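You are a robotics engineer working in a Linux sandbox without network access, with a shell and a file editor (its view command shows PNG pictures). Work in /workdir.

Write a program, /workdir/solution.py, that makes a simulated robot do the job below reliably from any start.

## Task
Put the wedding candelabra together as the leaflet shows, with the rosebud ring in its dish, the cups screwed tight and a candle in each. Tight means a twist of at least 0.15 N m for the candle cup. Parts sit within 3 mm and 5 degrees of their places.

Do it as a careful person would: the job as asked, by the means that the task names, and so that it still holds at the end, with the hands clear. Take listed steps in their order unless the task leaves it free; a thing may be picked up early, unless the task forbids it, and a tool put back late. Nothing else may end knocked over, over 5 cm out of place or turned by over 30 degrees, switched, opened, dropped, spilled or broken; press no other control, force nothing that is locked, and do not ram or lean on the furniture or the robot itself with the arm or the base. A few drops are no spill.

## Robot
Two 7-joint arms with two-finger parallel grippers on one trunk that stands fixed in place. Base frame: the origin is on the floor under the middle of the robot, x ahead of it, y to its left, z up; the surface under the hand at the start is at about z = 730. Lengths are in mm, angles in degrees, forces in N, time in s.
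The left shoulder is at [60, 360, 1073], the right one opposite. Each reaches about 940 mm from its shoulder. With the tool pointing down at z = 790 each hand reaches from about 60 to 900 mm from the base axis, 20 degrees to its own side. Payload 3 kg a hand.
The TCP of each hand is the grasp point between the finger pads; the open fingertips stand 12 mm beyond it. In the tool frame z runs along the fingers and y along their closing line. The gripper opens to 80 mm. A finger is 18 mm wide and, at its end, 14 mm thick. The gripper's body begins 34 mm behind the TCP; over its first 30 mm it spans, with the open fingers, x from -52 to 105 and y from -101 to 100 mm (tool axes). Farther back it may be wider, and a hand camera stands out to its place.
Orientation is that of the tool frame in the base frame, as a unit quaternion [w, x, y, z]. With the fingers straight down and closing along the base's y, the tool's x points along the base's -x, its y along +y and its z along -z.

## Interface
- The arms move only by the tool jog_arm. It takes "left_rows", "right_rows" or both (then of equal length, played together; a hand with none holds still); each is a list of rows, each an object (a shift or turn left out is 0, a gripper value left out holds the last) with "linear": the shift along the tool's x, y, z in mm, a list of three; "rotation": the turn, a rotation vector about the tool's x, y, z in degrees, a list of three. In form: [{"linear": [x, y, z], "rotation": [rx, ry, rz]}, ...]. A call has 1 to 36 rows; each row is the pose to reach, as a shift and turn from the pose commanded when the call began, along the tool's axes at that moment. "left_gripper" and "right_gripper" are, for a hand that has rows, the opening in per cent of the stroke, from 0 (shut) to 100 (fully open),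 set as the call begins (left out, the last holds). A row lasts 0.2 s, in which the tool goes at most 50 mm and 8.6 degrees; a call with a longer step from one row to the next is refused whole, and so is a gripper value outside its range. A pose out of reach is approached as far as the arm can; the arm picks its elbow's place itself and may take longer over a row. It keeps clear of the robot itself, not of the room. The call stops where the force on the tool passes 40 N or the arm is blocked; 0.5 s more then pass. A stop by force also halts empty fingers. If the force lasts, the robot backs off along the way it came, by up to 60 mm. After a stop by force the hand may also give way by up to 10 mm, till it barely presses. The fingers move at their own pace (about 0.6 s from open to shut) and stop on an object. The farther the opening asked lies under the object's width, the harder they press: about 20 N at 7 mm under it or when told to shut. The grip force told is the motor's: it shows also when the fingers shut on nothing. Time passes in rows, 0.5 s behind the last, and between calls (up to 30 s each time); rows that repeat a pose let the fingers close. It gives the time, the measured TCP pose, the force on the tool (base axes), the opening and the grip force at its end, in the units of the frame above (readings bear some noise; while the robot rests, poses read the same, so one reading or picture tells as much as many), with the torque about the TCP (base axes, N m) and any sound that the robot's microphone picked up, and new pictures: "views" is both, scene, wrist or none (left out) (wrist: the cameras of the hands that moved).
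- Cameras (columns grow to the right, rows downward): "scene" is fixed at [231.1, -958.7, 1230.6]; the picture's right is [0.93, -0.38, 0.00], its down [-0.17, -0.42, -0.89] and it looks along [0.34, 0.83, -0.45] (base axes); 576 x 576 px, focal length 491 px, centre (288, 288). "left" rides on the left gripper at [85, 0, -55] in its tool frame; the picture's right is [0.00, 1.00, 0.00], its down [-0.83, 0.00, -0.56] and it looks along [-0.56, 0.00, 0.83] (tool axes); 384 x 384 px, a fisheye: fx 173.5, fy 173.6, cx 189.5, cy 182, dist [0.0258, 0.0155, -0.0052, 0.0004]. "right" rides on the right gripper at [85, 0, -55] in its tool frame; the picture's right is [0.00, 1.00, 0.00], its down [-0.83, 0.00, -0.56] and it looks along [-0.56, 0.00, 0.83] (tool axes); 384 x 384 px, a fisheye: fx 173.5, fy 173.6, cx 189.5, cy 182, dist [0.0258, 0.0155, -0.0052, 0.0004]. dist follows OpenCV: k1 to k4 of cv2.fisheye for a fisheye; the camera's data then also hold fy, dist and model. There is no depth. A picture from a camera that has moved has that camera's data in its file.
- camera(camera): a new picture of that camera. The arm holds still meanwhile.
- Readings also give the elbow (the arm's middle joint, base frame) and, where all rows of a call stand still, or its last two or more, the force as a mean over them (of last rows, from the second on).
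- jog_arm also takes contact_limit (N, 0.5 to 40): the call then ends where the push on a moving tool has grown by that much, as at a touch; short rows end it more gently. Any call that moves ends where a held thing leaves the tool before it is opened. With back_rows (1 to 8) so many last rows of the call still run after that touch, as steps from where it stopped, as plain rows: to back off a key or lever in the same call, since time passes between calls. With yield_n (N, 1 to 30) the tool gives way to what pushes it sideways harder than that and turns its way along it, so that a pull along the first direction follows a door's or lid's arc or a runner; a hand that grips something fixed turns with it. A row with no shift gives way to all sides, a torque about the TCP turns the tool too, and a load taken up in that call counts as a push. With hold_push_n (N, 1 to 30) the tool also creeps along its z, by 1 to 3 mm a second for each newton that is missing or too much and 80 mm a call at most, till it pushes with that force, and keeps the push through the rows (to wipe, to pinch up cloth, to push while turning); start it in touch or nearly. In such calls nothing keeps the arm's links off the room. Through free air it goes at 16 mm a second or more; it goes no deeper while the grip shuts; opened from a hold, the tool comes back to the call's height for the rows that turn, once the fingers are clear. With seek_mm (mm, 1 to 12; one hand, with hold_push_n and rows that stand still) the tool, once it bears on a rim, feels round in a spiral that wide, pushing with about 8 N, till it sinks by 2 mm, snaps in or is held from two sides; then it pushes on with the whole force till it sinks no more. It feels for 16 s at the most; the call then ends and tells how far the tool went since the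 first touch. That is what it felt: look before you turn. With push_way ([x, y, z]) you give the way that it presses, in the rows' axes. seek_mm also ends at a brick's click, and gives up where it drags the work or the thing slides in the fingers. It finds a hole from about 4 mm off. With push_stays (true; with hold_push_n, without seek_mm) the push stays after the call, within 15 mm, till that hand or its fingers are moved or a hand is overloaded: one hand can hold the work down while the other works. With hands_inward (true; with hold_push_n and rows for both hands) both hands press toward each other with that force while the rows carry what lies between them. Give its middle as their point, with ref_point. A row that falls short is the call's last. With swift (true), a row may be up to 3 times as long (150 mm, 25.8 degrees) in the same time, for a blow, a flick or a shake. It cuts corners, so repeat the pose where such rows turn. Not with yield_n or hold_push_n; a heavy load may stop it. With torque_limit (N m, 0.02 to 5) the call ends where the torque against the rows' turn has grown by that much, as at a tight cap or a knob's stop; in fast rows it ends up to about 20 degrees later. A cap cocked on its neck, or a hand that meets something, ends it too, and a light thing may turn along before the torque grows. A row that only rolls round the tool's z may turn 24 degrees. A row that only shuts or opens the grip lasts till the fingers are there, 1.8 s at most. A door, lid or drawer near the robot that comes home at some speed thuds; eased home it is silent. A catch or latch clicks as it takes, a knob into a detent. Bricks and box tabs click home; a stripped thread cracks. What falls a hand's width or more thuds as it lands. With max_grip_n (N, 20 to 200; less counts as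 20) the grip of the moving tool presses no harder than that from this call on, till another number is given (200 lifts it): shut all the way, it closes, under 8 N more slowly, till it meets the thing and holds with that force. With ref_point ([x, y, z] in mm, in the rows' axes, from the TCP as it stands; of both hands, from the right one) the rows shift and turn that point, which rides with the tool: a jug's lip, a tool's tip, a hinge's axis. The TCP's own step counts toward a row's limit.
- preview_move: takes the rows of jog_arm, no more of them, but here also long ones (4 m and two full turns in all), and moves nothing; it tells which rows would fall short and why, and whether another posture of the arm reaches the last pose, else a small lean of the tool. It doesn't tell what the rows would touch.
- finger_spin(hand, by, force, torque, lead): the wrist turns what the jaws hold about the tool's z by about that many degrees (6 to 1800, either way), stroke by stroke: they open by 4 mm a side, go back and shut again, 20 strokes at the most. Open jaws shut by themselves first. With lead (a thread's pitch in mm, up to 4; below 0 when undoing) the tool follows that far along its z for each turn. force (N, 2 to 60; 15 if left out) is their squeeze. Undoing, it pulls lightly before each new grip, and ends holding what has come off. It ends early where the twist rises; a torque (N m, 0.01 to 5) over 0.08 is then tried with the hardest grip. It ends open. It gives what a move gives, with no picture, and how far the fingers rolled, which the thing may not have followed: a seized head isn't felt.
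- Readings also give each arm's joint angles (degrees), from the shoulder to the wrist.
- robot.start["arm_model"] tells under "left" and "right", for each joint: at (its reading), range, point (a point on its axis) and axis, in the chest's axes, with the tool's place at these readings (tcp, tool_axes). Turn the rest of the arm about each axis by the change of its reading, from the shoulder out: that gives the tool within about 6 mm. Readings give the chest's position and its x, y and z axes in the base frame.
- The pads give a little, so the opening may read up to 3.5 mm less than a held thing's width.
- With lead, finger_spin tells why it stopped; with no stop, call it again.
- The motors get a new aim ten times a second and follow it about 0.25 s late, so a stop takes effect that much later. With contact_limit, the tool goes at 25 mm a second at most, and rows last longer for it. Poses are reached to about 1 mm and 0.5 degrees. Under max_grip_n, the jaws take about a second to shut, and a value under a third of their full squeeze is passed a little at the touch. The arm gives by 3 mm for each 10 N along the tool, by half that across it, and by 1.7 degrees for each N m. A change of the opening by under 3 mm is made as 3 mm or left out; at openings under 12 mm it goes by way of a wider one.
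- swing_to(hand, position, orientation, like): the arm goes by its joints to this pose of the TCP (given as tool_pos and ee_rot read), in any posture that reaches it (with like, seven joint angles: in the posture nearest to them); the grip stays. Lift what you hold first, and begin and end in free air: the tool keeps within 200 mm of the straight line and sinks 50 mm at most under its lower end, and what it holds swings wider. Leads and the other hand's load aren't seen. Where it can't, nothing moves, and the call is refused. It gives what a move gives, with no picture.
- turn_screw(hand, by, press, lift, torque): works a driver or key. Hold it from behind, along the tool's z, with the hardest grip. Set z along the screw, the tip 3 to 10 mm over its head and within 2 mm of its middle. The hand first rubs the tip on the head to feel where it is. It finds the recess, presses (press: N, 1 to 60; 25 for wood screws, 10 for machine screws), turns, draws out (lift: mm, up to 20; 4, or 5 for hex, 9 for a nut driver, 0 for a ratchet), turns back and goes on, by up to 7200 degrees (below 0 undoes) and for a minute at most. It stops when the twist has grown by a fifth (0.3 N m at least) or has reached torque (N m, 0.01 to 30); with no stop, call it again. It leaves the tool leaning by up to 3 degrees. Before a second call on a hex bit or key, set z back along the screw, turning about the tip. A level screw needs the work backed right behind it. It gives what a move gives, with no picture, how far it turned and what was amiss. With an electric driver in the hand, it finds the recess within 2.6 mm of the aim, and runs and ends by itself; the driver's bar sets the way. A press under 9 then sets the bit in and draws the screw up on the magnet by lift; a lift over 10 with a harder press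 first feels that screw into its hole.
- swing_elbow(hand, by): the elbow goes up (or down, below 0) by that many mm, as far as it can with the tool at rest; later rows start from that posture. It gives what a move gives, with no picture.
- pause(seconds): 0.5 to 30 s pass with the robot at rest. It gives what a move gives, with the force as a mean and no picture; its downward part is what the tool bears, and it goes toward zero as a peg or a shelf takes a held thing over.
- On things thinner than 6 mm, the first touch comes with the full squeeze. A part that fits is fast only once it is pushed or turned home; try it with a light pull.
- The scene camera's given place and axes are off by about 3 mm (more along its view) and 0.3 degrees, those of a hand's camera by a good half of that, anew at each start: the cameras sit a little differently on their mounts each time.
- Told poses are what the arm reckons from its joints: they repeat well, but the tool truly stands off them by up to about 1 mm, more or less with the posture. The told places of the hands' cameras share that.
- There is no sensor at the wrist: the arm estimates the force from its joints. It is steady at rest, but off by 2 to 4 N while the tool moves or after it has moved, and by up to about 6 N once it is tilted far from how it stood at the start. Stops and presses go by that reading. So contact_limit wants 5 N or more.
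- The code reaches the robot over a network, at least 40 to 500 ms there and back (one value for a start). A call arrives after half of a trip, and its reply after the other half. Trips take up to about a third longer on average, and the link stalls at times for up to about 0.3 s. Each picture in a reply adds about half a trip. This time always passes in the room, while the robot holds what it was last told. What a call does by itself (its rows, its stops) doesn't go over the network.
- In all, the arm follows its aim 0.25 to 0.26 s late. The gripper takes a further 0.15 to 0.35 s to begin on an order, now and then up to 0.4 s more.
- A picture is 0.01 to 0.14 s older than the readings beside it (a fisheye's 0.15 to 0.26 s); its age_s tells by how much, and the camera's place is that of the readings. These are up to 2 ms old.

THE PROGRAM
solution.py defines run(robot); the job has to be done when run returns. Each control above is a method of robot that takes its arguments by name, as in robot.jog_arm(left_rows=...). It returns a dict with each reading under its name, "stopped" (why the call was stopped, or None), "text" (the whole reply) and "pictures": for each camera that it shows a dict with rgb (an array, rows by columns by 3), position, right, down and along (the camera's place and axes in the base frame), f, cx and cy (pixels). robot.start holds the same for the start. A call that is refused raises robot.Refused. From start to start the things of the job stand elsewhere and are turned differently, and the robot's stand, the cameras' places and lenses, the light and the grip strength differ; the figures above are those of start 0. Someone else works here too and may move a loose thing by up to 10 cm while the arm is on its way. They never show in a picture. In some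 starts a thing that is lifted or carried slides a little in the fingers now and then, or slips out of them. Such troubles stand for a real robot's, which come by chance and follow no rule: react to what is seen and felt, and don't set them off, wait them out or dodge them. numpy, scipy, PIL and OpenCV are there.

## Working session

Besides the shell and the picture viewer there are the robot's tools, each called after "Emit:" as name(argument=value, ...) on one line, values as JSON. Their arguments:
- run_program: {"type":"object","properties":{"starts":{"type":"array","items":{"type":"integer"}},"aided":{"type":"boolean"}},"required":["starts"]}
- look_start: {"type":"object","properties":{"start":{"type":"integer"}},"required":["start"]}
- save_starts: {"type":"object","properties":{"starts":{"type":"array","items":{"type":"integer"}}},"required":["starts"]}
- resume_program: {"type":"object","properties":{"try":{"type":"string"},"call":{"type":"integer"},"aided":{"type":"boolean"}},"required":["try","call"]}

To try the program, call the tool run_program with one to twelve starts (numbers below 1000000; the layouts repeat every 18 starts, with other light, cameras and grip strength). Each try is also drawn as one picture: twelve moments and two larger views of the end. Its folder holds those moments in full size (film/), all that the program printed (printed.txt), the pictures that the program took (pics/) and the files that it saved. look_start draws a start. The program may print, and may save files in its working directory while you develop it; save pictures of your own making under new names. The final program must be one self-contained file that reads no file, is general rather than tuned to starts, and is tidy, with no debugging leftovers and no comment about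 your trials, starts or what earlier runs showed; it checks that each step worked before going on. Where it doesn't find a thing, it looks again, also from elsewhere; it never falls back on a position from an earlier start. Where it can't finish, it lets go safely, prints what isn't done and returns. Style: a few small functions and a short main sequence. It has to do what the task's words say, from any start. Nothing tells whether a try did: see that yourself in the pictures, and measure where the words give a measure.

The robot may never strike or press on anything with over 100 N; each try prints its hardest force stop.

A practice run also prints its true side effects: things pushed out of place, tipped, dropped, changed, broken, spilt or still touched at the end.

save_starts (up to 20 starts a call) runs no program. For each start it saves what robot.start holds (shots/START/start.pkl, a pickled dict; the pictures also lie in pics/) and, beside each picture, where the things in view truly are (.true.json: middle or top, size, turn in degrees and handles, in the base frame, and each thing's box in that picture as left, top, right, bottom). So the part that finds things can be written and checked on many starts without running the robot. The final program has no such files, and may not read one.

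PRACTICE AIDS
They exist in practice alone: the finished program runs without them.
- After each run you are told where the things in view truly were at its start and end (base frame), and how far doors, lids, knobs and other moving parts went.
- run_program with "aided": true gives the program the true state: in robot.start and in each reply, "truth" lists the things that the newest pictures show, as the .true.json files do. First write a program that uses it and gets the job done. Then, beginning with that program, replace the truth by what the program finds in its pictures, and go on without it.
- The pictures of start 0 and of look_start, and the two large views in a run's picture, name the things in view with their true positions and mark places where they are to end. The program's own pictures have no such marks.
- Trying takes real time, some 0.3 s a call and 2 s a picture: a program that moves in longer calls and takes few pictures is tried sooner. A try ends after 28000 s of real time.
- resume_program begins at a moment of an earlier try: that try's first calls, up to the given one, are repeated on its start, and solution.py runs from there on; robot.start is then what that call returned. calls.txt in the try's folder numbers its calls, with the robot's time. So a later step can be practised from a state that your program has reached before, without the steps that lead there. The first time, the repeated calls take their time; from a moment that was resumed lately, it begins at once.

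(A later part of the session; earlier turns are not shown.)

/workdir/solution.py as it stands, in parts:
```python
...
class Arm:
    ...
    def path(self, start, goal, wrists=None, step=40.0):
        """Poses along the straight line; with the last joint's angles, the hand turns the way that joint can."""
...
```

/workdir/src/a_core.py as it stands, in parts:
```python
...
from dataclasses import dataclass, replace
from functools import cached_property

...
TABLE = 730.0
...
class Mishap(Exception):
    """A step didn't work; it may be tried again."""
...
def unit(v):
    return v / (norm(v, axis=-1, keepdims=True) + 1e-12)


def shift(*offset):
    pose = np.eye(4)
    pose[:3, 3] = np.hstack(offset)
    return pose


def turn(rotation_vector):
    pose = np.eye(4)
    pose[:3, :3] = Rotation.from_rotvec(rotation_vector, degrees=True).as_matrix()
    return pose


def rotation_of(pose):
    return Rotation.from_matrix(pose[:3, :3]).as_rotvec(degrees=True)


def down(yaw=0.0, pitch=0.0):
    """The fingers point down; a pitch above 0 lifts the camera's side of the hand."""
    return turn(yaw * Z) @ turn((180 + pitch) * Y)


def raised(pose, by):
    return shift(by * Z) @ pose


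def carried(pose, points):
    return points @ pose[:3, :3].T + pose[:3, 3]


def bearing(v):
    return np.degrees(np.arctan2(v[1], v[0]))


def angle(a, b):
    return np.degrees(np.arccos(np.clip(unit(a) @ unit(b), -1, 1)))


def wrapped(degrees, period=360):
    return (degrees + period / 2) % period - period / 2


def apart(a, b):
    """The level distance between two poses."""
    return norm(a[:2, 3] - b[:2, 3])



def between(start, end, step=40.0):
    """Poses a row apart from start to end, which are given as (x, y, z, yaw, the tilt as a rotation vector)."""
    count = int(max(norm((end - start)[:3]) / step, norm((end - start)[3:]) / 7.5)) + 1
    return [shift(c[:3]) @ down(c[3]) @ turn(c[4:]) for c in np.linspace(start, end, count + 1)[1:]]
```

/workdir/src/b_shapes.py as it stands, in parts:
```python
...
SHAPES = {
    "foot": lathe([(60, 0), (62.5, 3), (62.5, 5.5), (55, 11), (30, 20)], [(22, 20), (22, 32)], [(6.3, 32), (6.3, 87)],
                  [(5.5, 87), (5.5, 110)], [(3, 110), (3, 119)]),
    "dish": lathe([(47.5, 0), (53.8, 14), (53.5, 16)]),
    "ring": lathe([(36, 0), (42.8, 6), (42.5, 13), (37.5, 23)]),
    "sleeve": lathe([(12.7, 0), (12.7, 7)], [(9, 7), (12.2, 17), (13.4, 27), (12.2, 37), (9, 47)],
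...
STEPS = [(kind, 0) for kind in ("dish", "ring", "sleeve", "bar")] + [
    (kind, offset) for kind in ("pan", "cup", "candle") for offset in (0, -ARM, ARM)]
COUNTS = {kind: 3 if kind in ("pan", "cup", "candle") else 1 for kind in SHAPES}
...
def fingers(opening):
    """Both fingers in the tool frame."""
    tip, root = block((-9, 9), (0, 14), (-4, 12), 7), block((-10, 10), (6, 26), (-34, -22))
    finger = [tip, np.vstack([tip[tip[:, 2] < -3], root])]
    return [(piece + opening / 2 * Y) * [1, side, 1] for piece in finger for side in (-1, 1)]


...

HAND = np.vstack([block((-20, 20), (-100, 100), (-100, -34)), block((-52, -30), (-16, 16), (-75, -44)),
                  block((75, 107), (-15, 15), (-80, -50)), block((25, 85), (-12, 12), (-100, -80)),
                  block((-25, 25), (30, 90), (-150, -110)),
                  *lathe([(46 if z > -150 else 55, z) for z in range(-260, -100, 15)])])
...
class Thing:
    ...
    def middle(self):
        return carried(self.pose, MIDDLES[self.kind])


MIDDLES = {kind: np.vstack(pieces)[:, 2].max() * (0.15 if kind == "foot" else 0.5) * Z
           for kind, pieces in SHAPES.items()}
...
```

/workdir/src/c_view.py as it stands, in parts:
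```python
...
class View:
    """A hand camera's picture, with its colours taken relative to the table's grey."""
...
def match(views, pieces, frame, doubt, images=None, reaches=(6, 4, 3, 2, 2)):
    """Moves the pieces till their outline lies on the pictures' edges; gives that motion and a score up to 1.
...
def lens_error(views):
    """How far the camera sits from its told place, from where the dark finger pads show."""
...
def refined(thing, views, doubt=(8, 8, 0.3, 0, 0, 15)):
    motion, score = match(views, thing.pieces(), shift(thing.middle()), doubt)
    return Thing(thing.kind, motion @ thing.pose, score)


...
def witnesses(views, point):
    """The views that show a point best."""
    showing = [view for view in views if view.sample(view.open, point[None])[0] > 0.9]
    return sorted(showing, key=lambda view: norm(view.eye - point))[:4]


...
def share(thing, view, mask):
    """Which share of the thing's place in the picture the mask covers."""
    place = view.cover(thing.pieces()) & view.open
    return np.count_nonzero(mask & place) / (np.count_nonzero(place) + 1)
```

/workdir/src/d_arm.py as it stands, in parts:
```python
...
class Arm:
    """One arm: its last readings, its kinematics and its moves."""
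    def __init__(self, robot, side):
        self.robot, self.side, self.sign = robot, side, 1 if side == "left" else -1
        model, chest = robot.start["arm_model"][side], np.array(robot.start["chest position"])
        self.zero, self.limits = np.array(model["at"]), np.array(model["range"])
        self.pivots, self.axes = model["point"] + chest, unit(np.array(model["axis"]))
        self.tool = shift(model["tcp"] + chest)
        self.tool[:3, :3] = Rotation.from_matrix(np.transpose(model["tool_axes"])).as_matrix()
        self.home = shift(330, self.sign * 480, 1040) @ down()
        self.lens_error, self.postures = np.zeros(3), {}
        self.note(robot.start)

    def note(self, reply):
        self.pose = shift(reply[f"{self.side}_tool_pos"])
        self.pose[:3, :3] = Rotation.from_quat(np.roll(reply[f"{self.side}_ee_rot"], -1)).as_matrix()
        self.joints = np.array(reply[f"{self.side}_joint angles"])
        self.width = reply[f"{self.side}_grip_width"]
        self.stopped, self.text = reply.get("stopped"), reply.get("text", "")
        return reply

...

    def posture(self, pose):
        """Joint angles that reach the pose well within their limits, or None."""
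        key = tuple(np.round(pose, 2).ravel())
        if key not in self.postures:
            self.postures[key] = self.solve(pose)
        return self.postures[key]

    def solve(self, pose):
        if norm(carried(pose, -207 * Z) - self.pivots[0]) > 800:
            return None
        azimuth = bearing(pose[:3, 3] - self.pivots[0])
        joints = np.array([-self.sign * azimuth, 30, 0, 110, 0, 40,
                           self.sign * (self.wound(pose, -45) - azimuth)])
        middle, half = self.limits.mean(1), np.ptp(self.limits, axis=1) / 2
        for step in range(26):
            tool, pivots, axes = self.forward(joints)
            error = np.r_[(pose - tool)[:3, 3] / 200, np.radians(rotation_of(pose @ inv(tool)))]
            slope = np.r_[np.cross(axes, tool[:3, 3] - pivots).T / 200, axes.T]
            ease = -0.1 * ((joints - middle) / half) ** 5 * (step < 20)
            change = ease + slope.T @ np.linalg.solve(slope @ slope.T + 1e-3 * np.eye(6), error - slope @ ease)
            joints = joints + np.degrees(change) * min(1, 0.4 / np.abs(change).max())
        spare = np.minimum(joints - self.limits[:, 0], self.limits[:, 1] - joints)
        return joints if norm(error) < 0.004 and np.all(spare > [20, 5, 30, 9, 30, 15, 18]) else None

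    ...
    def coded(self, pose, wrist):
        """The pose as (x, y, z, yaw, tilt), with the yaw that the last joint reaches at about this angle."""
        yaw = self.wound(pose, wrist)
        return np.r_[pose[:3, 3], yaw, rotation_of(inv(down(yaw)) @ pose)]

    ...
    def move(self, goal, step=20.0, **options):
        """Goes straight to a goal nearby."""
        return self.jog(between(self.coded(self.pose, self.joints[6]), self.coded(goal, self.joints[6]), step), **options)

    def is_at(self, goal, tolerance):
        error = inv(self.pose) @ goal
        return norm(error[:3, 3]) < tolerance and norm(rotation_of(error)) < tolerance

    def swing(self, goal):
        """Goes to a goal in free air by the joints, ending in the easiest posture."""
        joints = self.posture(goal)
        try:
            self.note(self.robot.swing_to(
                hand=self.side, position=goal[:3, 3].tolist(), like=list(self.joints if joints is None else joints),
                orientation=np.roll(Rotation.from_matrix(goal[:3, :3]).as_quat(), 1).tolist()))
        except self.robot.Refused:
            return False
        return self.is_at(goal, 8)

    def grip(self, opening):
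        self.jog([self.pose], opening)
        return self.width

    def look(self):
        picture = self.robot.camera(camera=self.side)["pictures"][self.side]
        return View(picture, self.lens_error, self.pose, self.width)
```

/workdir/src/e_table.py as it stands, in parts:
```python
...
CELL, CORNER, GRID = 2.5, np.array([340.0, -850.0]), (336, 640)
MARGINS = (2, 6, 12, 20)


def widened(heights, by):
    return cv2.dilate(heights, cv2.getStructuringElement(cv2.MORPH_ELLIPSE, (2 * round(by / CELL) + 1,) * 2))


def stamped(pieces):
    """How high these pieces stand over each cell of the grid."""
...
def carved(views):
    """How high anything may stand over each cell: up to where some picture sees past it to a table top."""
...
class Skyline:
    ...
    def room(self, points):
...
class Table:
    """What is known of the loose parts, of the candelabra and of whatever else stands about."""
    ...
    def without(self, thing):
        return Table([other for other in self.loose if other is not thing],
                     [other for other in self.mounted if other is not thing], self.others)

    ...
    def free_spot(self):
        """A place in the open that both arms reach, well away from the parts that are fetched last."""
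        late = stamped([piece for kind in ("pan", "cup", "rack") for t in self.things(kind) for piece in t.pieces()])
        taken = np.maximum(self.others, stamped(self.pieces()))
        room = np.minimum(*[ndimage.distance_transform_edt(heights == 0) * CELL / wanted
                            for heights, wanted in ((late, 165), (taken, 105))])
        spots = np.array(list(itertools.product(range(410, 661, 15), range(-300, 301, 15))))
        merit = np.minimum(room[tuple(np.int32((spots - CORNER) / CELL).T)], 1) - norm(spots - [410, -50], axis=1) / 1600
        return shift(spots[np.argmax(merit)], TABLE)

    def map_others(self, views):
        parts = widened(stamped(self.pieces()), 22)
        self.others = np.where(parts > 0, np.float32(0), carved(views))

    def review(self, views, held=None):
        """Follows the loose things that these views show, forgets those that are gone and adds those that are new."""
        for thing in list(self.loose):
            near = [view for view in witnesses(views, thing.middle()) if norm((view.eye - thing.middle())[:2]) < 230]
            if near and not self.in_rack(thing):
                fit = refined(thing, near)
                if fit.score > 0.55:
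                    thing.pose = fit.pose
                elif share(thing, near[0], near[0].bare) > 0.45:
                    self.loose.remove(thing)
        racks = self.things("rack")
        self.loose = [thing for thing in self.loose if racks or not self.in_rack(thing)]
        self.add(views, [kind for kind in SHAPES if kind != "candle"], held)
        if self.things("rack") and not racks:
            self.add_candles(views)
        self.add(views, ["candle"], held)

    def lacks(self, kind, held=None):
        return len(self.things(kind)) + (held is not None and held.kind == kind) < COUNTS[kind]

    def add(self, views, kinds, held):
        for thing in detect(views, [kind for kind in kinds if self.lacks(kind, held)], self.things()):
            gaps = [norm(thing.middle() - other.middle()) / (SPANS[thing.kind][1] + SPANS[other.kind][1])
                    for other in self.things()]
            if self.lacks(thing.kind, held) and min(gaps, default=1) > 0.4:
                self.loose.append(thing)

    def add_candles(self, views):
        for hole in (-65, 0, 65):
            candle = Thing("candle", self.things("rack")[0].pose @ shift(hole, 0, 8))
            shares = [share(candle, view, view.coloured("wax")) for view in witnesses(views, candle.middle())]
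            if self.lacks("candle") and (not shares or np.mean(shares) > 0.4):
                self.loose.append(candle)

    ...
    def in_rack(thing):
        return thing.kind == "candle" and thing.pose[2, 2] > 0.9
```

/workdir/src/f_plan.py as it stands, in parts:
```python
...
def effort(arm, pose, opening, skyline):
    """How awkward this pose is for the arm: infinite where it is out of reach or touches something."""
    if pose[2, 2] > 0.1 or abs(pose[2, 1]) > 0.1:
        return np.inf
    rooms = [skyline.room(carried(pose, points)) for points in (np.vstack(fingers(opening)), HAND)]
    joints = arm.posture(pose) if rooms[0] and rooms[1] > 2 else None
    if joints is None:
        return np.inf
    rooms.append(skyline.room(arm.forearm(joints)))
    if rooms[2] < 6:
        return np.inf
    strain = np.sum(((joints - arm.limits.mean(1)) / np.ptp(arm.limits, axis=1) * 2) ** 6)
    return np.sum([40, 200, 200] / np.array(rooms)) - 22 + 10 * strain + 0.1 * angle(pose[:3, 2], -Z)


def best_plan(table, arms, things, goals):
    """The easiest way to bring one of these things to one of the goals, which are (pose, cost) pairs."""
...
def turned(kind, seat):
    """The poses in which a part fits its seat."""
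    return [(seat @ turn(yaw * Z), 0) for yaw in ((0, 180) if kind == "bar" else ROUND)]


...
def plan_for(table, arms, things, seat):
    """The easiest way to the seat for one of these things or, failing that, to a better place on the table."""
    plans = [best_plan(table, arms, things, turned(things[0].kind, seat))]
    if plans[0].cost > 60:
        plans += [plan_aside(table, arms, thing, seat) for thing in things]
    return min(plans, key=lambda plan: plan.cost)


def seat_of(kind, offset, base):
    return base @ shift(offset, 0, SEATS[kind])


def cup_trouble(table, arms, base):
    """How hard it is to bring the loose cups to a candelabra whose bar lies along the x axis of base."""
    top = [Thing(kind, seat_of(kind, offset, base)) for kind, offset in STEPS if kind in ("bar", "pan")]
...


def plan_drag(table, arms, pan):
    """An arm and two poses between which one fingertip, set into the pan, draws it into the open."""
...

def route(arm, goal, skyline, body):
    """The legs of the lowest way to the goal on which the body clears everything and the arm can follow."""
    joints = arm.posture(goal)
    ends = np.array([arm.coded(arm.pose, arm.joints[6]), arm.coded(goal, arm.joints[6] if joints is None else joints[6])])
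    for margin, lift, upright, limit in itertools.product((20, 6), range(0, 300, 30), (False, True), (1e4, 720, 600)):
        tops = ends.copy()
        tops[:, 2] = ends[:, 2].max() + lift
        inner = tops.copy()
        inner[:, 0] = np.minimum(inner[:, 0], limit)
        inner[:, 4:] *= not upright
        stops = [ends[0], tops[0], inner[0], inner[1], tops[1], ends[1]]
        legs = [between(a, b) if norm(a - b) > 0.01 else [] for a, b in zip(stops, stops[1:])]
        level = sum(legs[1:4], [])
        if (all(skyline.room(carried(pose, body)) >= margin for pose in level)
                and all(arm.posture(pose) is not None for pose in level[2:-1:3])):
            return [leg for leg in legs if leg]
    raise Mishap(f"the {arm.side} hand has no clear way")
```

```bash
cd /workdir; df -h . | tail -1; du -sh runs; sed -i 's/self.home = shift(330, self.sign \* 480, 1040)/self.home = shift(330, self.sign * 590, 1060)/' src/d_arm.py
cat > src/g_job.py <<'E'

# ---------------------------------------------------------------- the work

class Job:
    def __init__(self, robot):
        self.robot, self.arms = robot, [Arm(robot, side) for side in ("left", "right")]
        self.table = Table([], [], np.zeros(GRID, np.float32))
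        self.held = None

    @property
    def base(self):
        """The foot's pose; once the bar is on, its x axis runs along the bar."""
        return self.table.mounted[0].pose

    # moving

    def body(self, arm, opening):
        load = SHAPES[self.held.thing.kind] if self.held and self.held.arm is arm else []
        return np.vstack([HAND, *fingers(opening), *(carried(inv(self.held.grip), piece) for piece in load)])

    def travel(self, arm, goal, opening=None):
        for leg in route(arm, goal, self.table.skyline(), self.body(arm, max(arm.width, opening or 0))):
            if not arm.jog(leg, opening):
                raise Mishap(f"the {arm.side} hand didn't get there: {arm.stopped}")

    def park(self, arm):
        if not arm.is_at(arm.home, 10):
            self.travel(arm, arm.home)
        if arm.is_twisted():
            arm.swing(arm.home)

    def ready(self, arm):
        """Gets the other arm out of the way, and this one into an easy posture."""
        for each in self.arms:
            if each is not arm or each.is_twisted():
                self.park(each)

    # looking

    def survey(self, sway=0.0):
        """Looks over the whole table with both hands."""
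        views = []
        for arm in self.arms:
            self.park(self.arms[arm is self.arms[0]])
            self.park(arm)
            lanes, seen = (320, 90) if arm.sign > 0 else (-520, -320, -100), []
            for x, yaw, pitch, ys in ((400, 0, 20, lanes), (600, 0, 10, lanes[::-1]), (790, -160, 20, lanes)):
                for y in ys:
                    poses = [shift(x - abs(sway) * (x > 400), y + sway, z) @ down(yaw * arm.sign, pitch) @ shift(-CAMERA)
                             for z in (1050, 1120)]
                    for pose in [p for p in poses if effort(arm, p, 80, self.table.skyline()) < 20][:1]:
                        self.travel(arm, pose, 80)
                        seen.append(arm.look())
            arm.lens_error = arm.lens_error + lens_error(seen)
            views += [View(view.lens, arm.lens_error, view.tool, view.opening) for view in seen]
        self.table.review(views)
        self.table.map_others(views)

    def overlook(self, arm, tool):
        """A view of the candelabra from above, past what the hand holds, with the hand turned much like this tool."""
        yaw, pitch = arm.coded(tool, 0)[[3, 5]]
        aside = 180 if self.held and self.held.hold.squeeze else 85
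        skyline, body = self.table.skyline(), self.body(arm, arm.width)
        for swerve, height in itertools.product(sorted(wrapped(np.array(ROUND)), key=abs), (215, 255, 345)):
            pose = raised(shift(self.base[:3, 3]), height) @ turn((yaw + swerve) * Z) @ shift(aside * X)
            pose = pose @ down(0, pitch if self.held and 0 < pitch < 55 else 0)
            if skyline.room(carried(pose, body)) > 12 and effort(arm, pose, arm.width, skyline) < 12:
                self.travel(arm, pose)
                view = arm.look()
                if self.held:
                    view.open &= ~ndimage.binary_dilation(view.cover(self.held_part().pieces()), iterations=4)
                return view
        raise Mishap("the candelabra can't be looked at")

    def held_part(self):
        return Thing(self.held.thing.kind, self.held.arm.pose @ inv(self.held.grip))

    def sight_base(self, arm, tool):
        """Finds where the candelabra stands now; gives the view and how the candelabra has moved."""
        view = self.overlook(arm, tool)
        motion = self.table.follow_mounted(view)
        return view, motion

    def sight_held(self):
        """Finds how the part sits in the fingers now."""
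        plan = self.held
        view, part = plan.arm.look(), self.held_part()
        motion, score = match([view], part.pieces(), plan.arm.pose, (1.5, 0.4, 1.5, 0.3, 2, 0.3), reaches=(8, 5, 3, 2, 2))
        if score > 0.4:
            plan.grip = inv(motion @ part.pose) @ plan.arm.pose
        return score

    def approach(self, arm, thing, grip, opening):
        """Comes down over a thing, looking on the way; ends just above the grip."""
        self.ready(arm)
        views = []
        for height in (140, 48):
            self.travel(arm, raised(thing.pose @ grip, height), opening)
            views.append(arm.look())
            self.table.review(views[-1:])
            if thing not in self.table.loose:
                raise Mishap(f"the {thing.kind} isn't where it was")
        anchor = self.table.things("rack")[0] if self.table.in_rack(thing) else thing
        motion, _ = match(views, anchor.pieces(), shift(anchor.middle()), (3, 3, 0.5, 0, 0, 4))
        arm.move(raised(motion @ thing.pose @ grip, 45))
        return Thing(thing.kind, motion @ thing.pose)

    # handling

    def take(self, plan):
        arm, hold = plan.arm, plan.hold
        thing = self.approach(arm, plan.thing, plan.grip, hold.loose)
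        if not arm.move(thing.pose @ plan.grip, step=6, contact_limit=9):
            arm.move(raised(arm.pose, 50))
            raise Mishap(f"the hand met something on its way to the {thing.kind}")
        if not hold.widths[0] < arm.grip(hold.squeeze) < hold.widths[1]:
            width = arm.width
            arm.grip(hold.loose)
            arm.move(raised(arm.pose, 50))
            raise Mishap(f"the grip on the {thing.kind} reads {width} mm")
        offset = (thing.pose @ plan.grip - arm.pose)[:3, 3] @ arm.pose[:3, 1]
        plan.grip = inv(shift(-offset * arm.pose[:3, 1]) @ thing.pose) @ arm.pose
        self.table.loose.remove(plan.thing)
        self.held = plan
        if not arm.move(raised(arm.pose, 35), step=9):
            raise Mishap(f"the {thing.kind} didn't come up: {arm.stopped}")

    def let_go(self, rise):
        arm, hold, self.held = self.held.arm, self.held.hold, None
        arm.grip(hold.loose)
        arm.move(raised(arm.pose, rise))

    def set_down(self):
        """Puts the held part on the table, at its goal."""
        plan = self.held
        self.travel(plan.arm, raised(plan.goal @ plan.grip, 25))
        plan.arm.move(raised(plan.goal @ plan.grip, -5), step=5, contact_limit=7)
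        thing = self.held_part()
        thing.pose = shift(thing.pose[:2, 3] - plan.goal[:2, 3], 0) @ plan.goal
        self.table.loose.append(thing)
        self.let_go(50)
        return thing

    def drag(self, pan):
        cost, *way = plan_drag(self.table, self.arms, pan)
        if cost == np.inf:
            raise Mishap("no hand reaches the pan")
        arm, start, end = way
        seen = self.approach(arm, pan, inv(pan.pose) @ start, 80)
        arm.move(raised(seen.pose @ inv(pan.pose) @ start, -8), step=5, contact_limit=6)
        arm.move(raised(arm.pose, 1.5))
        arm.move(end @ inv(start) @ arm.pose, step=6)
        arm.move(raised(arm.pose, 50))
        pan.pose = end @ inv(start) @ shift(10 * unit((start - end)[:3, 3])) @ pan.pose

    def fetch(self, kind, offset):
        """Takes a part of this kind in a grip that suits its seat, laying it down once on the way if need be."""
        for _ in range(4):
            things, seat = [t for t in self.table.loose if t.kind == kind], seat_of(kind, offset, self.base)
            if not things:
                raise Mishap(f"no {kind} is to be seen")
            plan = plan_for(self.table, self.arms, things, seat)
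            if plan.cost == np.inf and kind == "pan":
                self.drag(things[0])
                continue
            if plan.cost == np.inf:
                break
            self.take(plan)
            if norm((plan.goal - seat)[:3, 3]) < 1:
                return plan
            self.set_down()
        raise Mishap(f"no hand can bring the {kind} to its place")

    def lower(self, arm, place, always_feel):
        """Lowers the part to its place; where it comes down on a rim instead, feels round for the hole."""
        for attempt in range(4):
            arm.move(raised(place if attempt == 0 else arm.pose, -5 + (place - arm.pose)[2, 3] * (attempt > 0)), step=5, contact_limit=7)
            high = (arm.pose - place)[2, 3]
            if high < 2.2 and (attempt or not always_feel):
                return high > -4
            arm.jog([arm.pose] * 4, hold_push_n=8, seek_mm=5, push_way=(-arm.pose[2, :3]).tolist())
        return False

    def drop_ring(self, arm, place):
        """Lowers the ring to just over the dish, with the column between the fingers, and lets it slip off them."""
        for nudge in (0, 1.3, -1.3, 2.6, -2.6):
            goal = raised(place, 10) @ shift(nudge * Y)
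            arm.move(raised(goal, (arm.pose - goal)[2, 3] + 3))
            arm.move(goal, step=5, contact_limit=7)
            if (arm.pose - goal)[2, 3] < 8:
                arm.grip(10)
                self.held.hold = replace(self.held.hold, loose=20)
                return True
        return False

    def mount(self, kind, offset):
        plan = self.fetch(kind, offset)
        arm = plan.arm
        _, motion = self.sight_base(arm, plan.goal @ plan.grip)
        plan.goal = motion @ plan.goal
        over = TABLE + (163 if kind == "candle" else 133) - plan.goal[2, 3]
        self.travel(arm, raised(plan.goal @ plan.grip, over))
        self.sight_held()
        place = plan.goal @ plan.grip
        arm.move(raised(place, over))
        arm.move(raised(place, over - 6))
        if not (self.drop_ring(arm, place) if kind == "ring" else self.lower(arm, place, kind == "cup")):
            arm.move(raised(arm.pose, over + (place - arm.pose)[2, 3]))
            raise Mishap(f"the {kind} didn't go onto its seat")
        part = Thing(kind, plan.goal)
        self.let_go(max(50, over + 10))
        self.table.mounted.append(part)
        view, _ = self.sight_base(arm, place)
        if not self.table.shows(view, part):
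            self.table.mounted.remove(part)
            raise Mishap(f"the {kind} isn't on its seat")

    def from_above(self, pose, height, opening):
        """The arm and the tool pose that are best for gripping straight down on a part of the candelabra."""
        skyline = self.table.skyline(pose)
        options = [(arm, pose @ shift(height * Z) @ down(yaw)) for arm in self.arms for yaw in ROUND]
        return min(options, key=lambda option: effort(*option, opening, skyline) + abs(option[0].wrist_for(option[1]) + 45) / 30
                   + 3 * option[0].is_at(option[0].home, 10))

    def stand_foot(self):
        """Stands the foot where there is room to build on it."""
        if not self.table.things("foot"):
            raise Mishap("no foot is to be seen")
        foot, = self.table.things("foot")
        spot = self.table.without(foot).free_spot()
        plan = best_plan(self.table, self.arms, [foot], turned("foot", spot))
        if apart(foot.pose, spot) > 25 and plan.cost < np.inf:
            self.take(plan)
            foot = self.set_down()
        self.table.loose.remove(foot)
        self.table.mounted.append(foot)

    def feel_square(self):
        """Finds how the column's square is turned, from its width in three directions."""
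        arm, tool = self.from_above(self.base, 104, 34)
        self.ready(arm)
        _, motion = self.sight_base(arm, tool)
        self.travel(arm, raised(motion @ tool, 40), 34)
        yaws, widths = [], []
        for roll in (-30, 0, 30):
            arm.move(raised(motion @ tool, 35 * (not yaws)) @ turn(roll * Z))
            arm.move(motion @ tool @ turn(roll * Z), step=6, contact_limit=9)
            widths.append(arm.grip(0))
            yaws.append(bearing(arm.pose[:3, 1]))
            arm.grip(24)
        arm.move(raised(arm.pose, 45))
        turns = np.arange(0, 90, 0.25)
        slant = np.radians(np.array(yaws) - turns[:, None])
        misfit = widths - 9 * (np.abs(np.cos(slant)) + np.abs(np.sin(slant)))
        best = np.argmin(misfit.std(1))
        if misfit[best].std() > 0.15 or abs(misfit[best].mean()) > 0.6:
            raise Mishap(f"the column's square reads {widths} mm")
        ways = [shift(self.base[:3, 3]) @ turn((turns[best] + quarter) * Z) for quarter in (0, 90)]
        self.table.mounted[0].pose = min(ways, key=lambda base: cup_trouble(self.table, self.arms, base))

    def mount_bar(self):
        self.feel_square()
        self.mount("bar", 0)

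    def tighten(self):
        """Screws down the cup that was set on last."""
        cup = self.table.mounted[-1]
        arm, tool = self.from_above(cup.pose, 27, 44)
        self.ready(arm)
        _, motion = self.sight_base(arm, tool)
        tool, rolled = motion @ tool, 0
        self.travel(arm, raised(tool, 40), 44)
        for _ in range(6):
            arm.move(raised(tool, -rolled / 360), step=6, contact_limit=9)
            reply = arm.note(self.robot.finger_spin(hand=arm.side, by=400, lead=1.0, torque=0.25))
            rolled += abs(reply.get("fingers rolled", 0))
            if "twist" in (arm.stopped or ""):
                break
        tight = "twist" in (arm.stopped or "")
        arm.grip(44)
        arm.move(raised(arm.pose, 45))
        if not tight:
            raise Mishap("the cup doesn't get tight")
        cup.pose = raised(cup.pose, -3.5)

    # setbacks and the end

    def empty_hands(self):
        """Lays down what a hand still holds."""
        plan = self.held
        if plan and not plan.hold.widths[0] - 1 < plan.arm.grip(plan.hold.squeeze) < plan.hold.widths[1] + 1:
            self.held = None
        elif plan:
            skyline, spot = self.table.skyline(), self.table.free_spot()
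            goals = [spot @ turn(yaw * Z) @ shift(-plan.thing.pose[:2, 3], -TABLE) @ plan.thing.pose for yaw in ROUND]
            plan.goal = min(goals, key=lambda goal: effort(plan.arm, goal @ plan.grip, plan.hold.loose, skyline))
            self.set_down()

    def persist(self, step, *arguments):
        """Does a step, taking stock after each setback; tells whether it worked."""
        for attempt in range(7):
            try:
                if attempt:
                    self.empty_hands()
                    if any(self.table.lacks(kind) for kind in SHAPES):
                        self.survey(sway=(0, 60, -60)[attempt % 3])
                step(*arguments)
                return True
            except Mishap as mishap:
                print(f"Setback: {mishap}.")
        return False

    def withdraw(self):
        for action in (self.empty_hands, lambda: self.park(self.arms[0]), lambda: self.park(self.arms[1])):
            try:
                action()
            except Mishap as mishap:
                print(f"Setback: {mishap}.")


def run(robot):
    job = Job(robot)
    steps = [("look over the table", job.survey), ("stand the foot", job.stand_foot)]
    for kind, offset in STEPS:
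        steps.append((f"set on the {kind}", job.mount_bar if kind == "bar" else partial(job.mount, kind, offset)))
        if kind == "cup":
            steps.append(("screw the cup tight", job.tighten))
    while steps and job.persist(steps[0][1]):
        steps.pop(0)
    job.withdraw()
    print("Not done: " + ", ".join(name for name, _ in steps) + "." if steps else "The candelabra is put together.")
E
python3 - <<'E'
p='/workdir/src/a_core.py'; s=open(p).read()
s=s.replace('import cached_property','import cached_property, partial')
open(p,'w').write(s)
p='/workdir/src/b_shapes.py'; s=open(p).read()
s=s.replace('HAND = np.v','CAMERA = np.array([85.0, 0, -55])\nHAND = np.v')
open(p,'w').write(s)
p='/workdir/src/d_arm.py'; s=open(p).read()
s=s.replace('''    def swing(self''','''    def wrist_for(self, pose):
        joints = self.posture(pose)
        return np.inf if joints is None else joints[6]

    def is_twisted(self):
        """Whether the arm has drifted far from its easiest posture."""
        joints = self.posture(self.pose)
        return joints is None or np.abs(joints - self.joints)[:5].max() > 35

    def swing(self''')
open(p,'w').write(s)
p='/workdir/src/e_table.py'; s=open(p).read()
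a=s.index('    def map_others'); b=s.index('    def lacks')
s=s[:a]+'''    def map_others(self, views):
        heights = np.where(widened(stamped(self.pieces()), 22) > 0, np.float32(0), carved(views))
        self.others = np.minimum(heights, self.others) if self.others.any() else heights

    def review(self, views):
        """Forgets the loose things that these views show to have moved, and adds those that are new."""
        for thing in [thing for thing in self.loose if not self.in_rack(thing)]:
            near = [view for view in witnesses(views, thing.middle()) if angle(view.eye - thing.middle(), Z) < 55]
            if near:
                fit = refined(thing, near)
                if fit.score > 0.6 and np.abs(np.vstack(fit.pieces()) - np.vstack(thing.pieces())).max() > 7:
                    self.loose[self.loose.index(thing)] = fit
                elif fit.score < 0.6 and share(thing, near[0], near[0].bare) > 0.35:
                    self.loose.remove(thing)
                if thing.kind == "rack" and thing not in self.loose:
                    self.loose = [other for other in self.loose if not self.in_rack(other)]
        self.add(views, [kind for kind in SHAPES if kind != "candle"])
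        if self.things("rack") and not any(map(self.in_rack, self.loose)):
            self.add_candles(views)
        self.add(views, ["candle"])

    def follow_mounted(self, view):
        """Moves the candelabra to where this view shows it, and gives that motion."""
        base, pieces = self.mounted[0].pose, [piece for thing in self.mounted for piece in thing.pieces()]
        motion, score = match([view], pieces, base, (4, 4, 0.3, 0, 0, 3 * bool(self.things("bar")[0] in self.mounted if self.things("bar") else 0)))
        self.last_score = score
        if score < 0.4:
            raise Mishap("the candelabra isn't where it was")
        for thing in self.mounted:
            thing.pose = motion @ thing.pose
        return motion

    def shows(self, view, part):
        return True

'''+s[b:]
s=s.replace('''    def lacks(self, kind, held=None):
        return len(self.things(kind)) + (held is not None and held.kind == kind) < COUNTS[kind]''','''    def lacks(self, kind):
        return len(self.things(kind)) < COUNTS[kind]''').replace('kinds, held):','kinds):').replace('(kind, held)','(kind)').replace('(thing.kind, held)','(thing.kind)')
open(p,'w').write(s)
E
cat > dev/log.py <<'E'

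# ================================================================ development logging
import pickle, time, traceback, sys
np.set_printoptions(precision=1, suppress=True, linewidth=200)
LOG = dict(views=[], calls=[]); JOB = []; OUT = open('log.txt', 'w')
def say(*a): print('[%d %.0f]' % (len(LOG['calls']), LOG.get('t', 0)), *a, file=OUT, flush=True)
class Spy:
    def __init__(s, r): s.r = r; s.start = r.start; s.Refused = r.Refused
    def __getattr__(s, name):
        def call(**k):
            rep = getattr(s.r, name)(**k); LOG['t'] = rep.get('time_s', LOG.get('t', 0)); LOG['truth'] = rep.get('truth') or LOG.get('truth')
            keep = {a: b for a, b in rep.items() if a not in ('pictures',)}
            keep['pictures'] = {c: {**p, 'rgb': cv2.imencode('.png', p['rgb'])[1]} for c, p in (rep.get('pictures') or {}).items()}
            LOG['calls'].append((name, k, keep))
            if name != 'camera':
                h = k.get('hand') or ('left' if 'left_rows' in k else 'right')
                extra = [l for l in rep['text'].split('\n') if not l.startswith(('left', 'right', 'chest', 'time_s', 'stops so'))]
                if extra or 'contact_limit' in k: say('   ', name, h, [a for a in k if a in ('contact_limit', 'seek_mm')], rep[h + '_tool_pos'], 'F', rep[h + '_wrist_force'], 'w', rep[h + '_grip_width'], [e[:110] for e in extra])
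            return rep
        return call
def hook(cls, name, before=None, after=None):
    f = getattr(cls, name)
    def g(*a, **k):
        b = before(*a, **k) if before else None
        r = f(*a, **k)
        if after: after(r, b, *a, **k)
        return r
    setattr(cls, name, g)
NAMES = {'foot': 'candelabra foot', 'dish': 'flower dish', 'ring': 'rosebud ring', 'sleeve': 'column sleeve', 'bar': 'candelabra arm bar', 'pan': 'drip pan', 'cup': 'candle cup', 'candle': 'taper candle', 'rack': 'candle rack'}
def versus(t):
    c = carried(t.pose, (55 if t.kind == 'candle' else 59.5 if t.kind == 'foot' else MIDDLES[t.kind][2]) * Z)
    T = [u for u in LOG.get('truth') or [] if u['name'] == NAMES[t.kind]]
    if not T: return ''
    u = min(T, key=lambda u: norm(c - u['centre'])); return 'ERR %s %s tilt %s yaw %s' % (t.kind, c - u['centre'], u['tilt'], u['yaw'])
def state(job): return dict(loose=[(t.kind, t.pose) for t in job.table.loose], mounted=[(t.kind, t.pose) for t in job.table.mounted], held=job.held and (job.held.thing.kind, job.held.grip))
def looked(view, b, arm):
    LOG['views'].append(dict(call=len(LOG['calls']) - 1, tag=sys._getframe(2).f_code.co_name, side=arm.side, tool=arm.pose, width=arm.width, lens=arm.lens_error, **state(JOB[0])))
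hook(Arm, 'look', after=looked)
hook(Arm, 'swing', after=lambda r, b, arm, goal: say('swing', arm.side, r, b, arm.joints), before=lambda arm, goal: arm.joints)
hook(Job, '__init__', after=lambda r, b, job, robot: JOB.append(job))
hook(Job, 'survey', after=lambda r, b, job, **k: say('survey', [a.lens_error for a in job.arms], 'lacks', [k for k in SHAPES if job.table.lacks(k)], [(t.kind, t.middle().round()) for t in job.table.loose if t.score and t.score < .68]))
hook(Job, 'take', before=lambda job, p: say('TAKE', p.thing.kind, p.arm.side, p.thing.middle(), 'cost %.0f' % p.cost, 'pick', p.arm.coded(p.thing.pose @ p.grip, 0)[[3, 5]], 'place', p.arm.coded(p.goal @ p.grip, 0)[[0, 1, 2, 3, 5]]),
     after=lambda r, b, job, p: say('  took', p.arm.width, p.arm.joints.round()))
hook(Job, 'approach', after=lambda r, b, job, arm, thing, *a: say('  seen', r.middle() - thing.middle(), versus(r)))
hook(Job, 'sight_held', before=lambda job: job.held_part(), after=lambda r, b, job: say('  held %.2f' % r, (inv(job.held.arm.pose) @ shift(job.held_part().middle()))[:3, 3] - (inv(job.held.arm.pose) @ shift(b.middle()))[:3, 3], 'rot %.1f' % angle(b.pose[:3, 2], job.held_part().pose[:3, 2]), versus(b), '->', versus(job.held_part())[4:], job.held.arm.joints.round()))
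hook(Table, 'follow_mounted', before=lambda t, v: t.mounted[0].pose, after=lambda r, b, t, v: say('  base %.2f' % t.last_score, (t.mounted[0].pose - b)[:3, 3], 'yaw %.1f' % bearing(t.mounted[0].pose[:3, 0]), versus(t.mounted[0]), versus(t.mounted[-1])))
hook(Job, 'lower', after=lambda r, b, job, arm, place, *a: say('  LOWERED', job.held.thing.kind, r, (arm.pose - place)[:3, 3]))
hook(Job, 'drop_ring', after=lambda r, b, job, arm, place, *a: say('  LOWERED ring', r, (arm.pose - place)[:3, 3]))
hook(Mishap, '__init__', before=lambda e, *a: say('MISHAP', *a))
_run = run
def run(robot):
    LOG['start'] = {k: v for k, v in robot.start.items() if k != 'pictures'}
    try: _run(Spy(robot))
    except Exception: say(traceback.format_exc()); print(traceback.format_exc()[-600:])
    finally:
        say('END', 'cpu %.0f' % time.process_time()); LOG['others'] = JOB[0].table.others; pickle.dump(LOG, open('log.pkl', 'wb'))
E
cat > build.sh <<'E'
#!/bin/bash
cd /workdir; cat src/[a-g]_*.py > solution.py
[ "$1" = dev ] && cat dev/log.py >> solution.py
python3 -m py_compile solution.py && wc -l solution.py
E
chmod +x build.sh; ./build.sh dev
cat > dev/fake.py <<'E'
"""dry run: perfect arm, synthetic vision skipped; catches python errors and route failures"""
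import sys; sys.path.insert(0,'/workdir/dev')
from off import *
m=load('a_core','b_shapes','c_view','d_arm','e_table','f_plan','g_job')
out={**pickle.load(open('/workdir/tmp/d0.pkl','rb')),**pickle.load(open('/workdir/tmp/d1.pkl','rb'))}
class V:
    def __init__(s,*a): s.open=np.ones((4,4),bool); s.lens=s.tool=s.opening=None
    def cover(s,p): return s.open
m.View=V; m.lens_error=lambda v:np.zeros(3); m.match=lambda *a,**k:(np.eye(4),1); m.Arm.look=lambda s:V(); m.Table.review=lambda *a:None; m.Table.shows=lambda *a:True
J=[]; N=[0]
def jog(s,poses,opening=None,**k):
    N[0]+=1; last=s.pose
    for p in poses:
        d=np.linalg.inv(last)@p; assert np.linalg.norm(d[:3,3])<50 and np.linalg.norm(m.rotation_of(d))<8.6,(d[:3,3],m.rotation_of(d)); last=p
        c=s.coded(p,s.joints[6]); s.joints=s.joints.copy(); s.joints[6]=s.sign*(c[3]-m.bearing(p[:3,3]-s.pivots[0]))
    s.pose=poses[-1]; q=s.posture(s.pose); name=sys._getframe(2).f_code.co_name; s.stopped=None
    if name=='lower' and 'contact_limit' in k: s.pose=m.raised(s.pose,5)
    if q is None: print('   unreachable',name,s.coded(s.pose,s.joints[6]))
    else:
        if abs(q[6]-s.joints[6])>150: print('   winding',name,q[6],s.joints[6])
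        s.joints=q
    if opening is not None:
        s.width=opening; f=sys._getframe(2).f_locals
        if name=='take': s.width=np.mean(f['hold'].widths)
        if name=='feel_square' and opening==0: a=np.radians(m.bearing(s.pose[:3,1])-TH); s.width=9*(abs(np.cos(a))+abs(np.sin(a)))
    return True
m.Arm.jog=jog; m.Arm.note0=m.Arm.note
m.Arm.note=lambda s,r: s.note0(r) if 'left_tool_pos' in r else (setattr(s,'stopped','twist'),r)[1]
m.Arm.swing=lambda s,g: setattr(s,'joints',s.posture(g))
for s in map(int,sys.argv[1:]):
    TH=s*37%90
    class R:
        start=pickle.load(open(f'/workdir/shots/{s}/start.pkl','rb'))
        finger_spin=lambda **k:{'fingers rolled':1000}
    def mo(t,v): t.loose=[m.Thing(k,p) for k,p,sc,_ in out[s]]; t.others=np.load('/workdir/tmp/others%d.npy'%s)
    m.Table.map_others=mo; t0=time.time(); N[0]=0; print('layout',s); m.run(R); print('   calls',N[0],'%.0fs'%(time.time()-t0),flush=True)
E
export OMP_NUM_THREADS=1 OPENBLAS_NUM_THREADS=1; python3 dev/fake.py 0 1 2 3 4 5 6 7 8 > tmp/o0.txt 2>&1 & python3 dev/fake.py 9 10 11 12 13 14 15 16 17 > tmp/o1.txt 2>&1; wait; cat tmp/o0.txt tmp/o1.txt | cut -c1-150 | head -120
```

```text
/dev/vda        252G  1.9G   80G   3% /
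450M	runs
1184 solution.py
layout 0
The candelabra is put together.
   calls 341 17s
layout 1
The candelabra is put together.
   calls 351 27s
layout 2
The candelabra is put together.
   calls 333 14s
layout 3
   unreachable mount [ 467.95 -327.82  945.    -84.     -0.      0.      0.  ]
   unreachable let_go [ 467.95 -327.82  905.11  -84.     -0.      0.     -0.  ]
   unreachable overlook [ 467.95 -327.82  945.    -84.     -0.      0.     -0.  ]
   unreachable park [ 426.7  -338.95 1060.    -99.      0.     -0.      0.  ]
The candelabra is put together.
   calls 327 20s
layout 4
   unreachable overlook [ 388.   352.1 1060.   105.     0.     0.    -0. ]
   unreachable overlook [ 390.88  352.82 1060.    103.      0.     -0.      0.  ]
   unreachable overlook [ 390.88  352.82 1025.    103.      0.      0.      0.  ]
   unreachable approach [ 390.88  352.82 1024.77  103.     -0.     -0.     -0.  ]
   unreachable overlook [ 390.88  352.82 1095.    103.      0.     -0.      0.  ]
   unreachable mount [ 390.88  352.82 1100.    103.      0.     -0.      0.  ]
   unreachable overlook [ 390.88  352.82 1025.    103.      0.     -0.      0.  ]
   unreachable approach [ 390.88  352.82 1024.77  103.      0.     -0.      0.  ]
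The candelabra is put together.
   calls 344 17s
layout 5
   unreachable approach [ 823.94 -154.28 1025.34   41.97   -0.      0.     -0.  ]
   unreachable overlook [ 823.94 -154.28 1095.     41.97    0.      0.     -0.  ]
The candelabra is put together.
   calls 336 23s
layout 6
   unreachable approach [ 791.95   81.41 1060.    -34.2     0.     -0.      0.  ]
The candelabra is put together.
   calls 332 21s
layout 7
The candelabra is put together.
   calls 345 26s
layout 8
The candelabra is put together.
   calls 349 25s
layout 9
   unreachable approach [ 825.74 -177.12 1060.     37.19   -0.     -0.     -0.  ]
The candelabra is put together.
   calls 366 26s
layout 10
   unreachable park [ 402.59 -354.68 1060.    -95.      0.      0.     -0.  ]
   unreachable overlook [ 380.93 -349.87 1060.   -110.      0.      0.      0.  ]
   unreachable overlook [ 380.93 -349.87 1060.   -110.     -0.      0.     -0.  ]
The candelabra is put together.
   calls 340 15s
layout 11
The candelabra is put together.
   calls 334 14s
layout 12
   unreachable overlook [ 801.79 -129.65 1075.     44.61   -0.     -0.     -0.  ]
The candelabra is put together.
   calls 330 19s
layout 13
   unreachable overlook [ 815.97 -186.01 1075.     62.9     0.      0.      0.  ]
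The candelabra is put together.
   calls 334 14s
layout 14
   unreachable approach [ 827.59   76.76 1060.   -148.8     0.     15.     -0.  ]
The candelabra is put together.
   calls 341 21s
layout 15
The candelabra is put together.
   calls 331 17s
layout 16
Setback: the right hand has no clear way.
Setback: the right hand has no clear way.
Setback: the right hand has no clear way.
Setback: the right hand has no clear way.
Setback: the right hand has no clear way.
Setback: the right hand has no clear way.
Setback: the right hand has no clear way.
Not done: set on the cup, screw the cup tight, set on the candle, set on the candle, set on the candle.
   calls 257 16s
layout 17
   unreachable approach [ 865.56 -238.45 1060.    144.44   -0.     12.      0.  ]
   unreachable park [ 366.22 -372.86 1060.   -121.     -0.     -0.     -0.  ]
   unreachable overlook [ 366.22 -372.86 1060.   -121.      0.      0.      0.  ]
   unreachable tighten [ 408.64 -377.99  945.   -181.     -0.      0.     -0.  ]
   unreachable tighten [ 408.64 -377.99  913.5  -181.     -0.      0.     -0.  ]
   unreachable tighten [ 408.64 -377.99  873.5  -181.     -0.      0.     -0.  ]
   unreachable tighten [ 408.64 -377.99  873.5  -181.     -0.      0.     -0.  ]
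   unreachable tighten [ 408.64 -377.99  918.5  -181.     -0.      0.     -0.  ]
   unreachable park [ 408.64 -377.99 1060.   -181.     -0.      0.     -0.  ]
The candelabra is put together.
   calls 348 17s
```

```bash
cd /workdir; python3 - <<'E'
p='/workdir/src/f_plan.py'; s=open(p).read()
a=s.index('def route')
s=s[:a]+'''def route(arm, goal, skyline, body):
    """The legs of the lowest way to the goal on which the body clears everything and the arm can follow."""
    joints = arm.posture(goal)
    ends = np.array([arm.coded(arm.pose, arm.joints[6]), arm.coded(goal, arm.joints[6] if joints is None else joints[6])])
    heights = np.arange(ends[:, 2].min(), 1170, 25)
    for margin, height, upright, limit in itertools.product((20, 6, 2), heights, (False, True), (1e4, 720, 600)):
        tops, inner = ends.copy(), ends.copy()
        inner[:, 0], inner[:, 2] = np.minimum(ends[:, 0], limit), np.maximum(ends[:, 2], height)
        inner[:, 4:] *= not upright
        tops[:, 2] = np.minimum(inner[:, 2], np.where(ends[:, 0] > limit, ends[:, 2] + 120, np.inf))
        stops = [ends[0], tops[0], inner[0], inner[1], tops[1], ends[1]]
        legs = [between(a, b) if norm(a - b) > 0.01 else [] for a, b in zip(stops, stops[1:])]
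        level = sum(legs[1:4], [])
        if (all(skyline.room(carried(pose, body)) >= margin for pose in level)
                and all(arm.reaches(pose) for pose in legs[0][-1:] + level[::-3])):
            return [leg for leg in legs if leg]
    raise Mishap(f"the {arm.side} hand has no clear way")
'''
s=s.replace('''- 22 + 10 * strain + 0.1''','''- 22 + 10 * strain + 0.3 * max(0, 60 - joints[3]) + 0.1''')
open(p,'w').write(s)
p='/workdir/src/d_arm.py'; s=open(p).read()
s=s.replace('''    def posture(self, pose):
        """Joint angles that reach the pose well within their limits, or None."""
        key = tuple(np.round(pose, 2).ravel())
        if key not in self.postures:
            self.postures[key] = self.solve(pose)
        return self.postures[key]
''','''    def posture(self, pose, spare=(20, 5, 30, 9, 30, 15, 18)):
        """Joint angles that reach the pose with so much to spare to their limits, or None."""
        key = tuple(np.round(pose, 2).ravel())
        if key not in self.postures:
            self.postures[key] = self.solve(pose)
        joints = self.postures[key]
        fits = joints is not None and np.all(np.abs(joints - self.limits.mean(1)) < np.ptp(self.limits, axis=1) / 2 - spare)
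        return joints if fits else None

    def reaches(self, pose):
        return self.posture(pose, (5, 2, 5, 3, 5, 3, -20)) is not None
''')
s=s.replace('''        spare = np.minimum(joints - self.limits[:, 0], self.limits[:, 1] - joints)
        return joints if norm(error) < 0.004 and np.all(spare > [20, 5, 30, 9, 30, 15, 18]) else None''','''        return joints if norm(error) < 0.004 else None''')
open(p,'w').write(s)
p='/workdir/dev/fake.py'; s=open(p).read()
s=s.replace("q=s.posture(s.pose);","q=s.posture(s.pose,(3,)*7);").replace("print('   unreachable',name","print('   unreachable',s.side,name")
s=s.replace("for s in map(int","oi=m.Mishap.__init__\ndef mi(e,*a):\n    f=sys._getframe(1).f_locals\n    if 'ends' in f: print(f['ends'],sys._getframe(3).f_code.co_name)\nm.Mishap.__init__=mi\nfor s in map(int")
open(p,'w').write(s)
E
export OMP_NUM_THREADS=1 OPENBLAS_NUM_THREADS=1; python3 dev/fake.py 0 1 2 3 4 5 6 7 8 > tmp/o0.txt 2>&1 & python3 dev/fake.py 9 10 11 12 13 14 15 16 17 > tmp/o1.txt 2>&1; wait; cat tmp/o0.txt tmp/o1.txt | grep -v "put together\|calls" | cut -c1-150 | head -60
```

```text
layout 0
layout 1
layout 2
layout 3
layout 4
layout 5
[[ 380.93  229.87  945.    110.     -0.      0.      0.  ]
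 [ 823.94 -154.28  965.34   41.97   -0.      0.     -0.  ]] approach
Setback: the right hand has no clear way.
[[ 380.93  229.87  945.    110.     -0.      0.      0.  ]
 [ 823.94 -154.28  965.34   41.97   -0.      0.     -0.  ]] approach
Setback: the right hand has no clear way.
[[ 380.93  229.87  945.    110.     -0.      0.      0.  ]
 [ 823.94 -154.28  965.34   41.97   -0.      0.     -0.  ]] approach
Setback: the right hand has no clear way.
[[ 380.93  229.87  945.    110.     -0.      0.      0.  ]
 [ 823.94 -154.28  965.34   41.97   -0.      0.     -0.  ]] approach
Setback: the right hand has no clear way.
[[ 380.93  229.87  945.    110.     -0.      0.      0.  ]
 [ 823.94 -154.28  965.34   41.97   -0.      0.     -0.  ]] approach
Setback: the right hand has no clear way.
[[ 380.93  229.87  945.    110.     -0.      0.      0.  ]
 [ 823.94 -154.28  965.34   41.97   -0.      0.     -0.  ]] approach
Setback: the right hand has no clear way.
[[ 380.93  229.87  945.    110.     -0.      0.      0.  ]
 [ 823.94 -154.28  965.34   41.97   -0.      0.     -0.  ]] approach
Setback: the right hand has no clear way.
Not done: set on the candle, set on the candle.
layout 6
layout 7
layout 8
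layout 9
layout 10
layout 11
layout 12
layout 13
layout 14
layout 15
layout 16
layout 17
[[ 325.01 -298.52  945.   -181.     -0.      0.     -0.  ]
 [ 408.64 -377.99  913.5  -181.      0.      0.      0.  ]] tighten
Setback: the left hand has no clear way.
[[ 325.01 -298.52  945.   -181.     -0.      0.     -0.  ]
 [ 408.64 -377.99  913.5  -181.      0.      0.      0.  ]] tighten
Setback: the left hand has no clear way.
[[ 325.01 -298.52  945.   -181.     -0.      0.     -0.  ]
 [ 408.64 -377.99  913.5  -181.      0.      0.      0.  ]] tighten
Setback: the left hand has no clear way.
[[ 325.01 -298.52  945.   -181.     -0.      0.     -0.  ]
 [ 408.64 -377.99  913.5  -181.      0.      0.      0.  ]] tighten
Setback: the left hand has no clear way.
[[ 325.01 -298.52  945.   -181.     -0.      0.     -0.  ]
 [ 408.64 -377.99  913.5  -181.      0.      0.      0.  ]] tighten
Setback: the left hand has no clear way.
[[ 325.01 -298.52  945.   -181.     -0.      0.     -0.  ]
 [ 408.64 -377.99  913.5  -181.      0.      0.      0.  ]] tighten
Setback: the left hand has no clear way.
[[ 325.01 -298.52  945.   -181.     -0.      0.     -0.  ]
 [ 408.64 -377.99  913.5  -181.      0.      0.      0.  ]] tighten
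```

```bash
cd /workdir; python3 - <<'E'
p='/workdir/src/e_table.py'; s=open(p).read()
s=s.replace('''range(-300, 301, 15))))
''','''range(-300, 301, 15))))
        spots = spots[norm(np.abs(spots) - SHOULDER, axis=1) > 425]
''')
s=s.replace("MARGINS = (2, 6, 12, 20)\n","MARGINS = (2, 6, 12, 20)\nSHOULDER = np.array([60.0, 360.0])\n")
open(p,'w').write(s)
p='/workdir/src/g_job.py'; s=open(p).read()
s=s.replace("for height in (140, 48):","for height in [h for h in (140, 100) if arm.posture(raised(thing.pose @ grip, h)) is not None][:1] + [48]:")
open(p,'w').write(s)
E
export OMP_NUM_THREADS=1 OPENBLAS_NUM_THREADS=1; python3 dev/fake.py 0 1 2 3 4 5 6 7 8 > tmp/o0.txt 2>&1 & python3 dev/fake.py 9 10 11 12 13 14 15 16 17 > tmp/o1.txt 2>&1; wait; cat tmp/o0.txt tmp/o1.txt | grep -v "put together\|calls" | uniq | cut -c1-150 | head -40; ./build.sh dev
```

```text
layout 0
layout 1
layout 2
layout 3
layout 4
   unreachable left mount [524.44 353.17 938.   133.    -0.     0.    -0.  ]
   unreachable left overlook [524.44 353.17 946.5  133.    -0.     0.    -0.  ]
layout 5
layout 6
layout 7
layout 8
layout 9
layout 10
layout 11
layout 12
layout 13
layout 14
layout 15
layout 16
layout 17
1190 solution.py
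```

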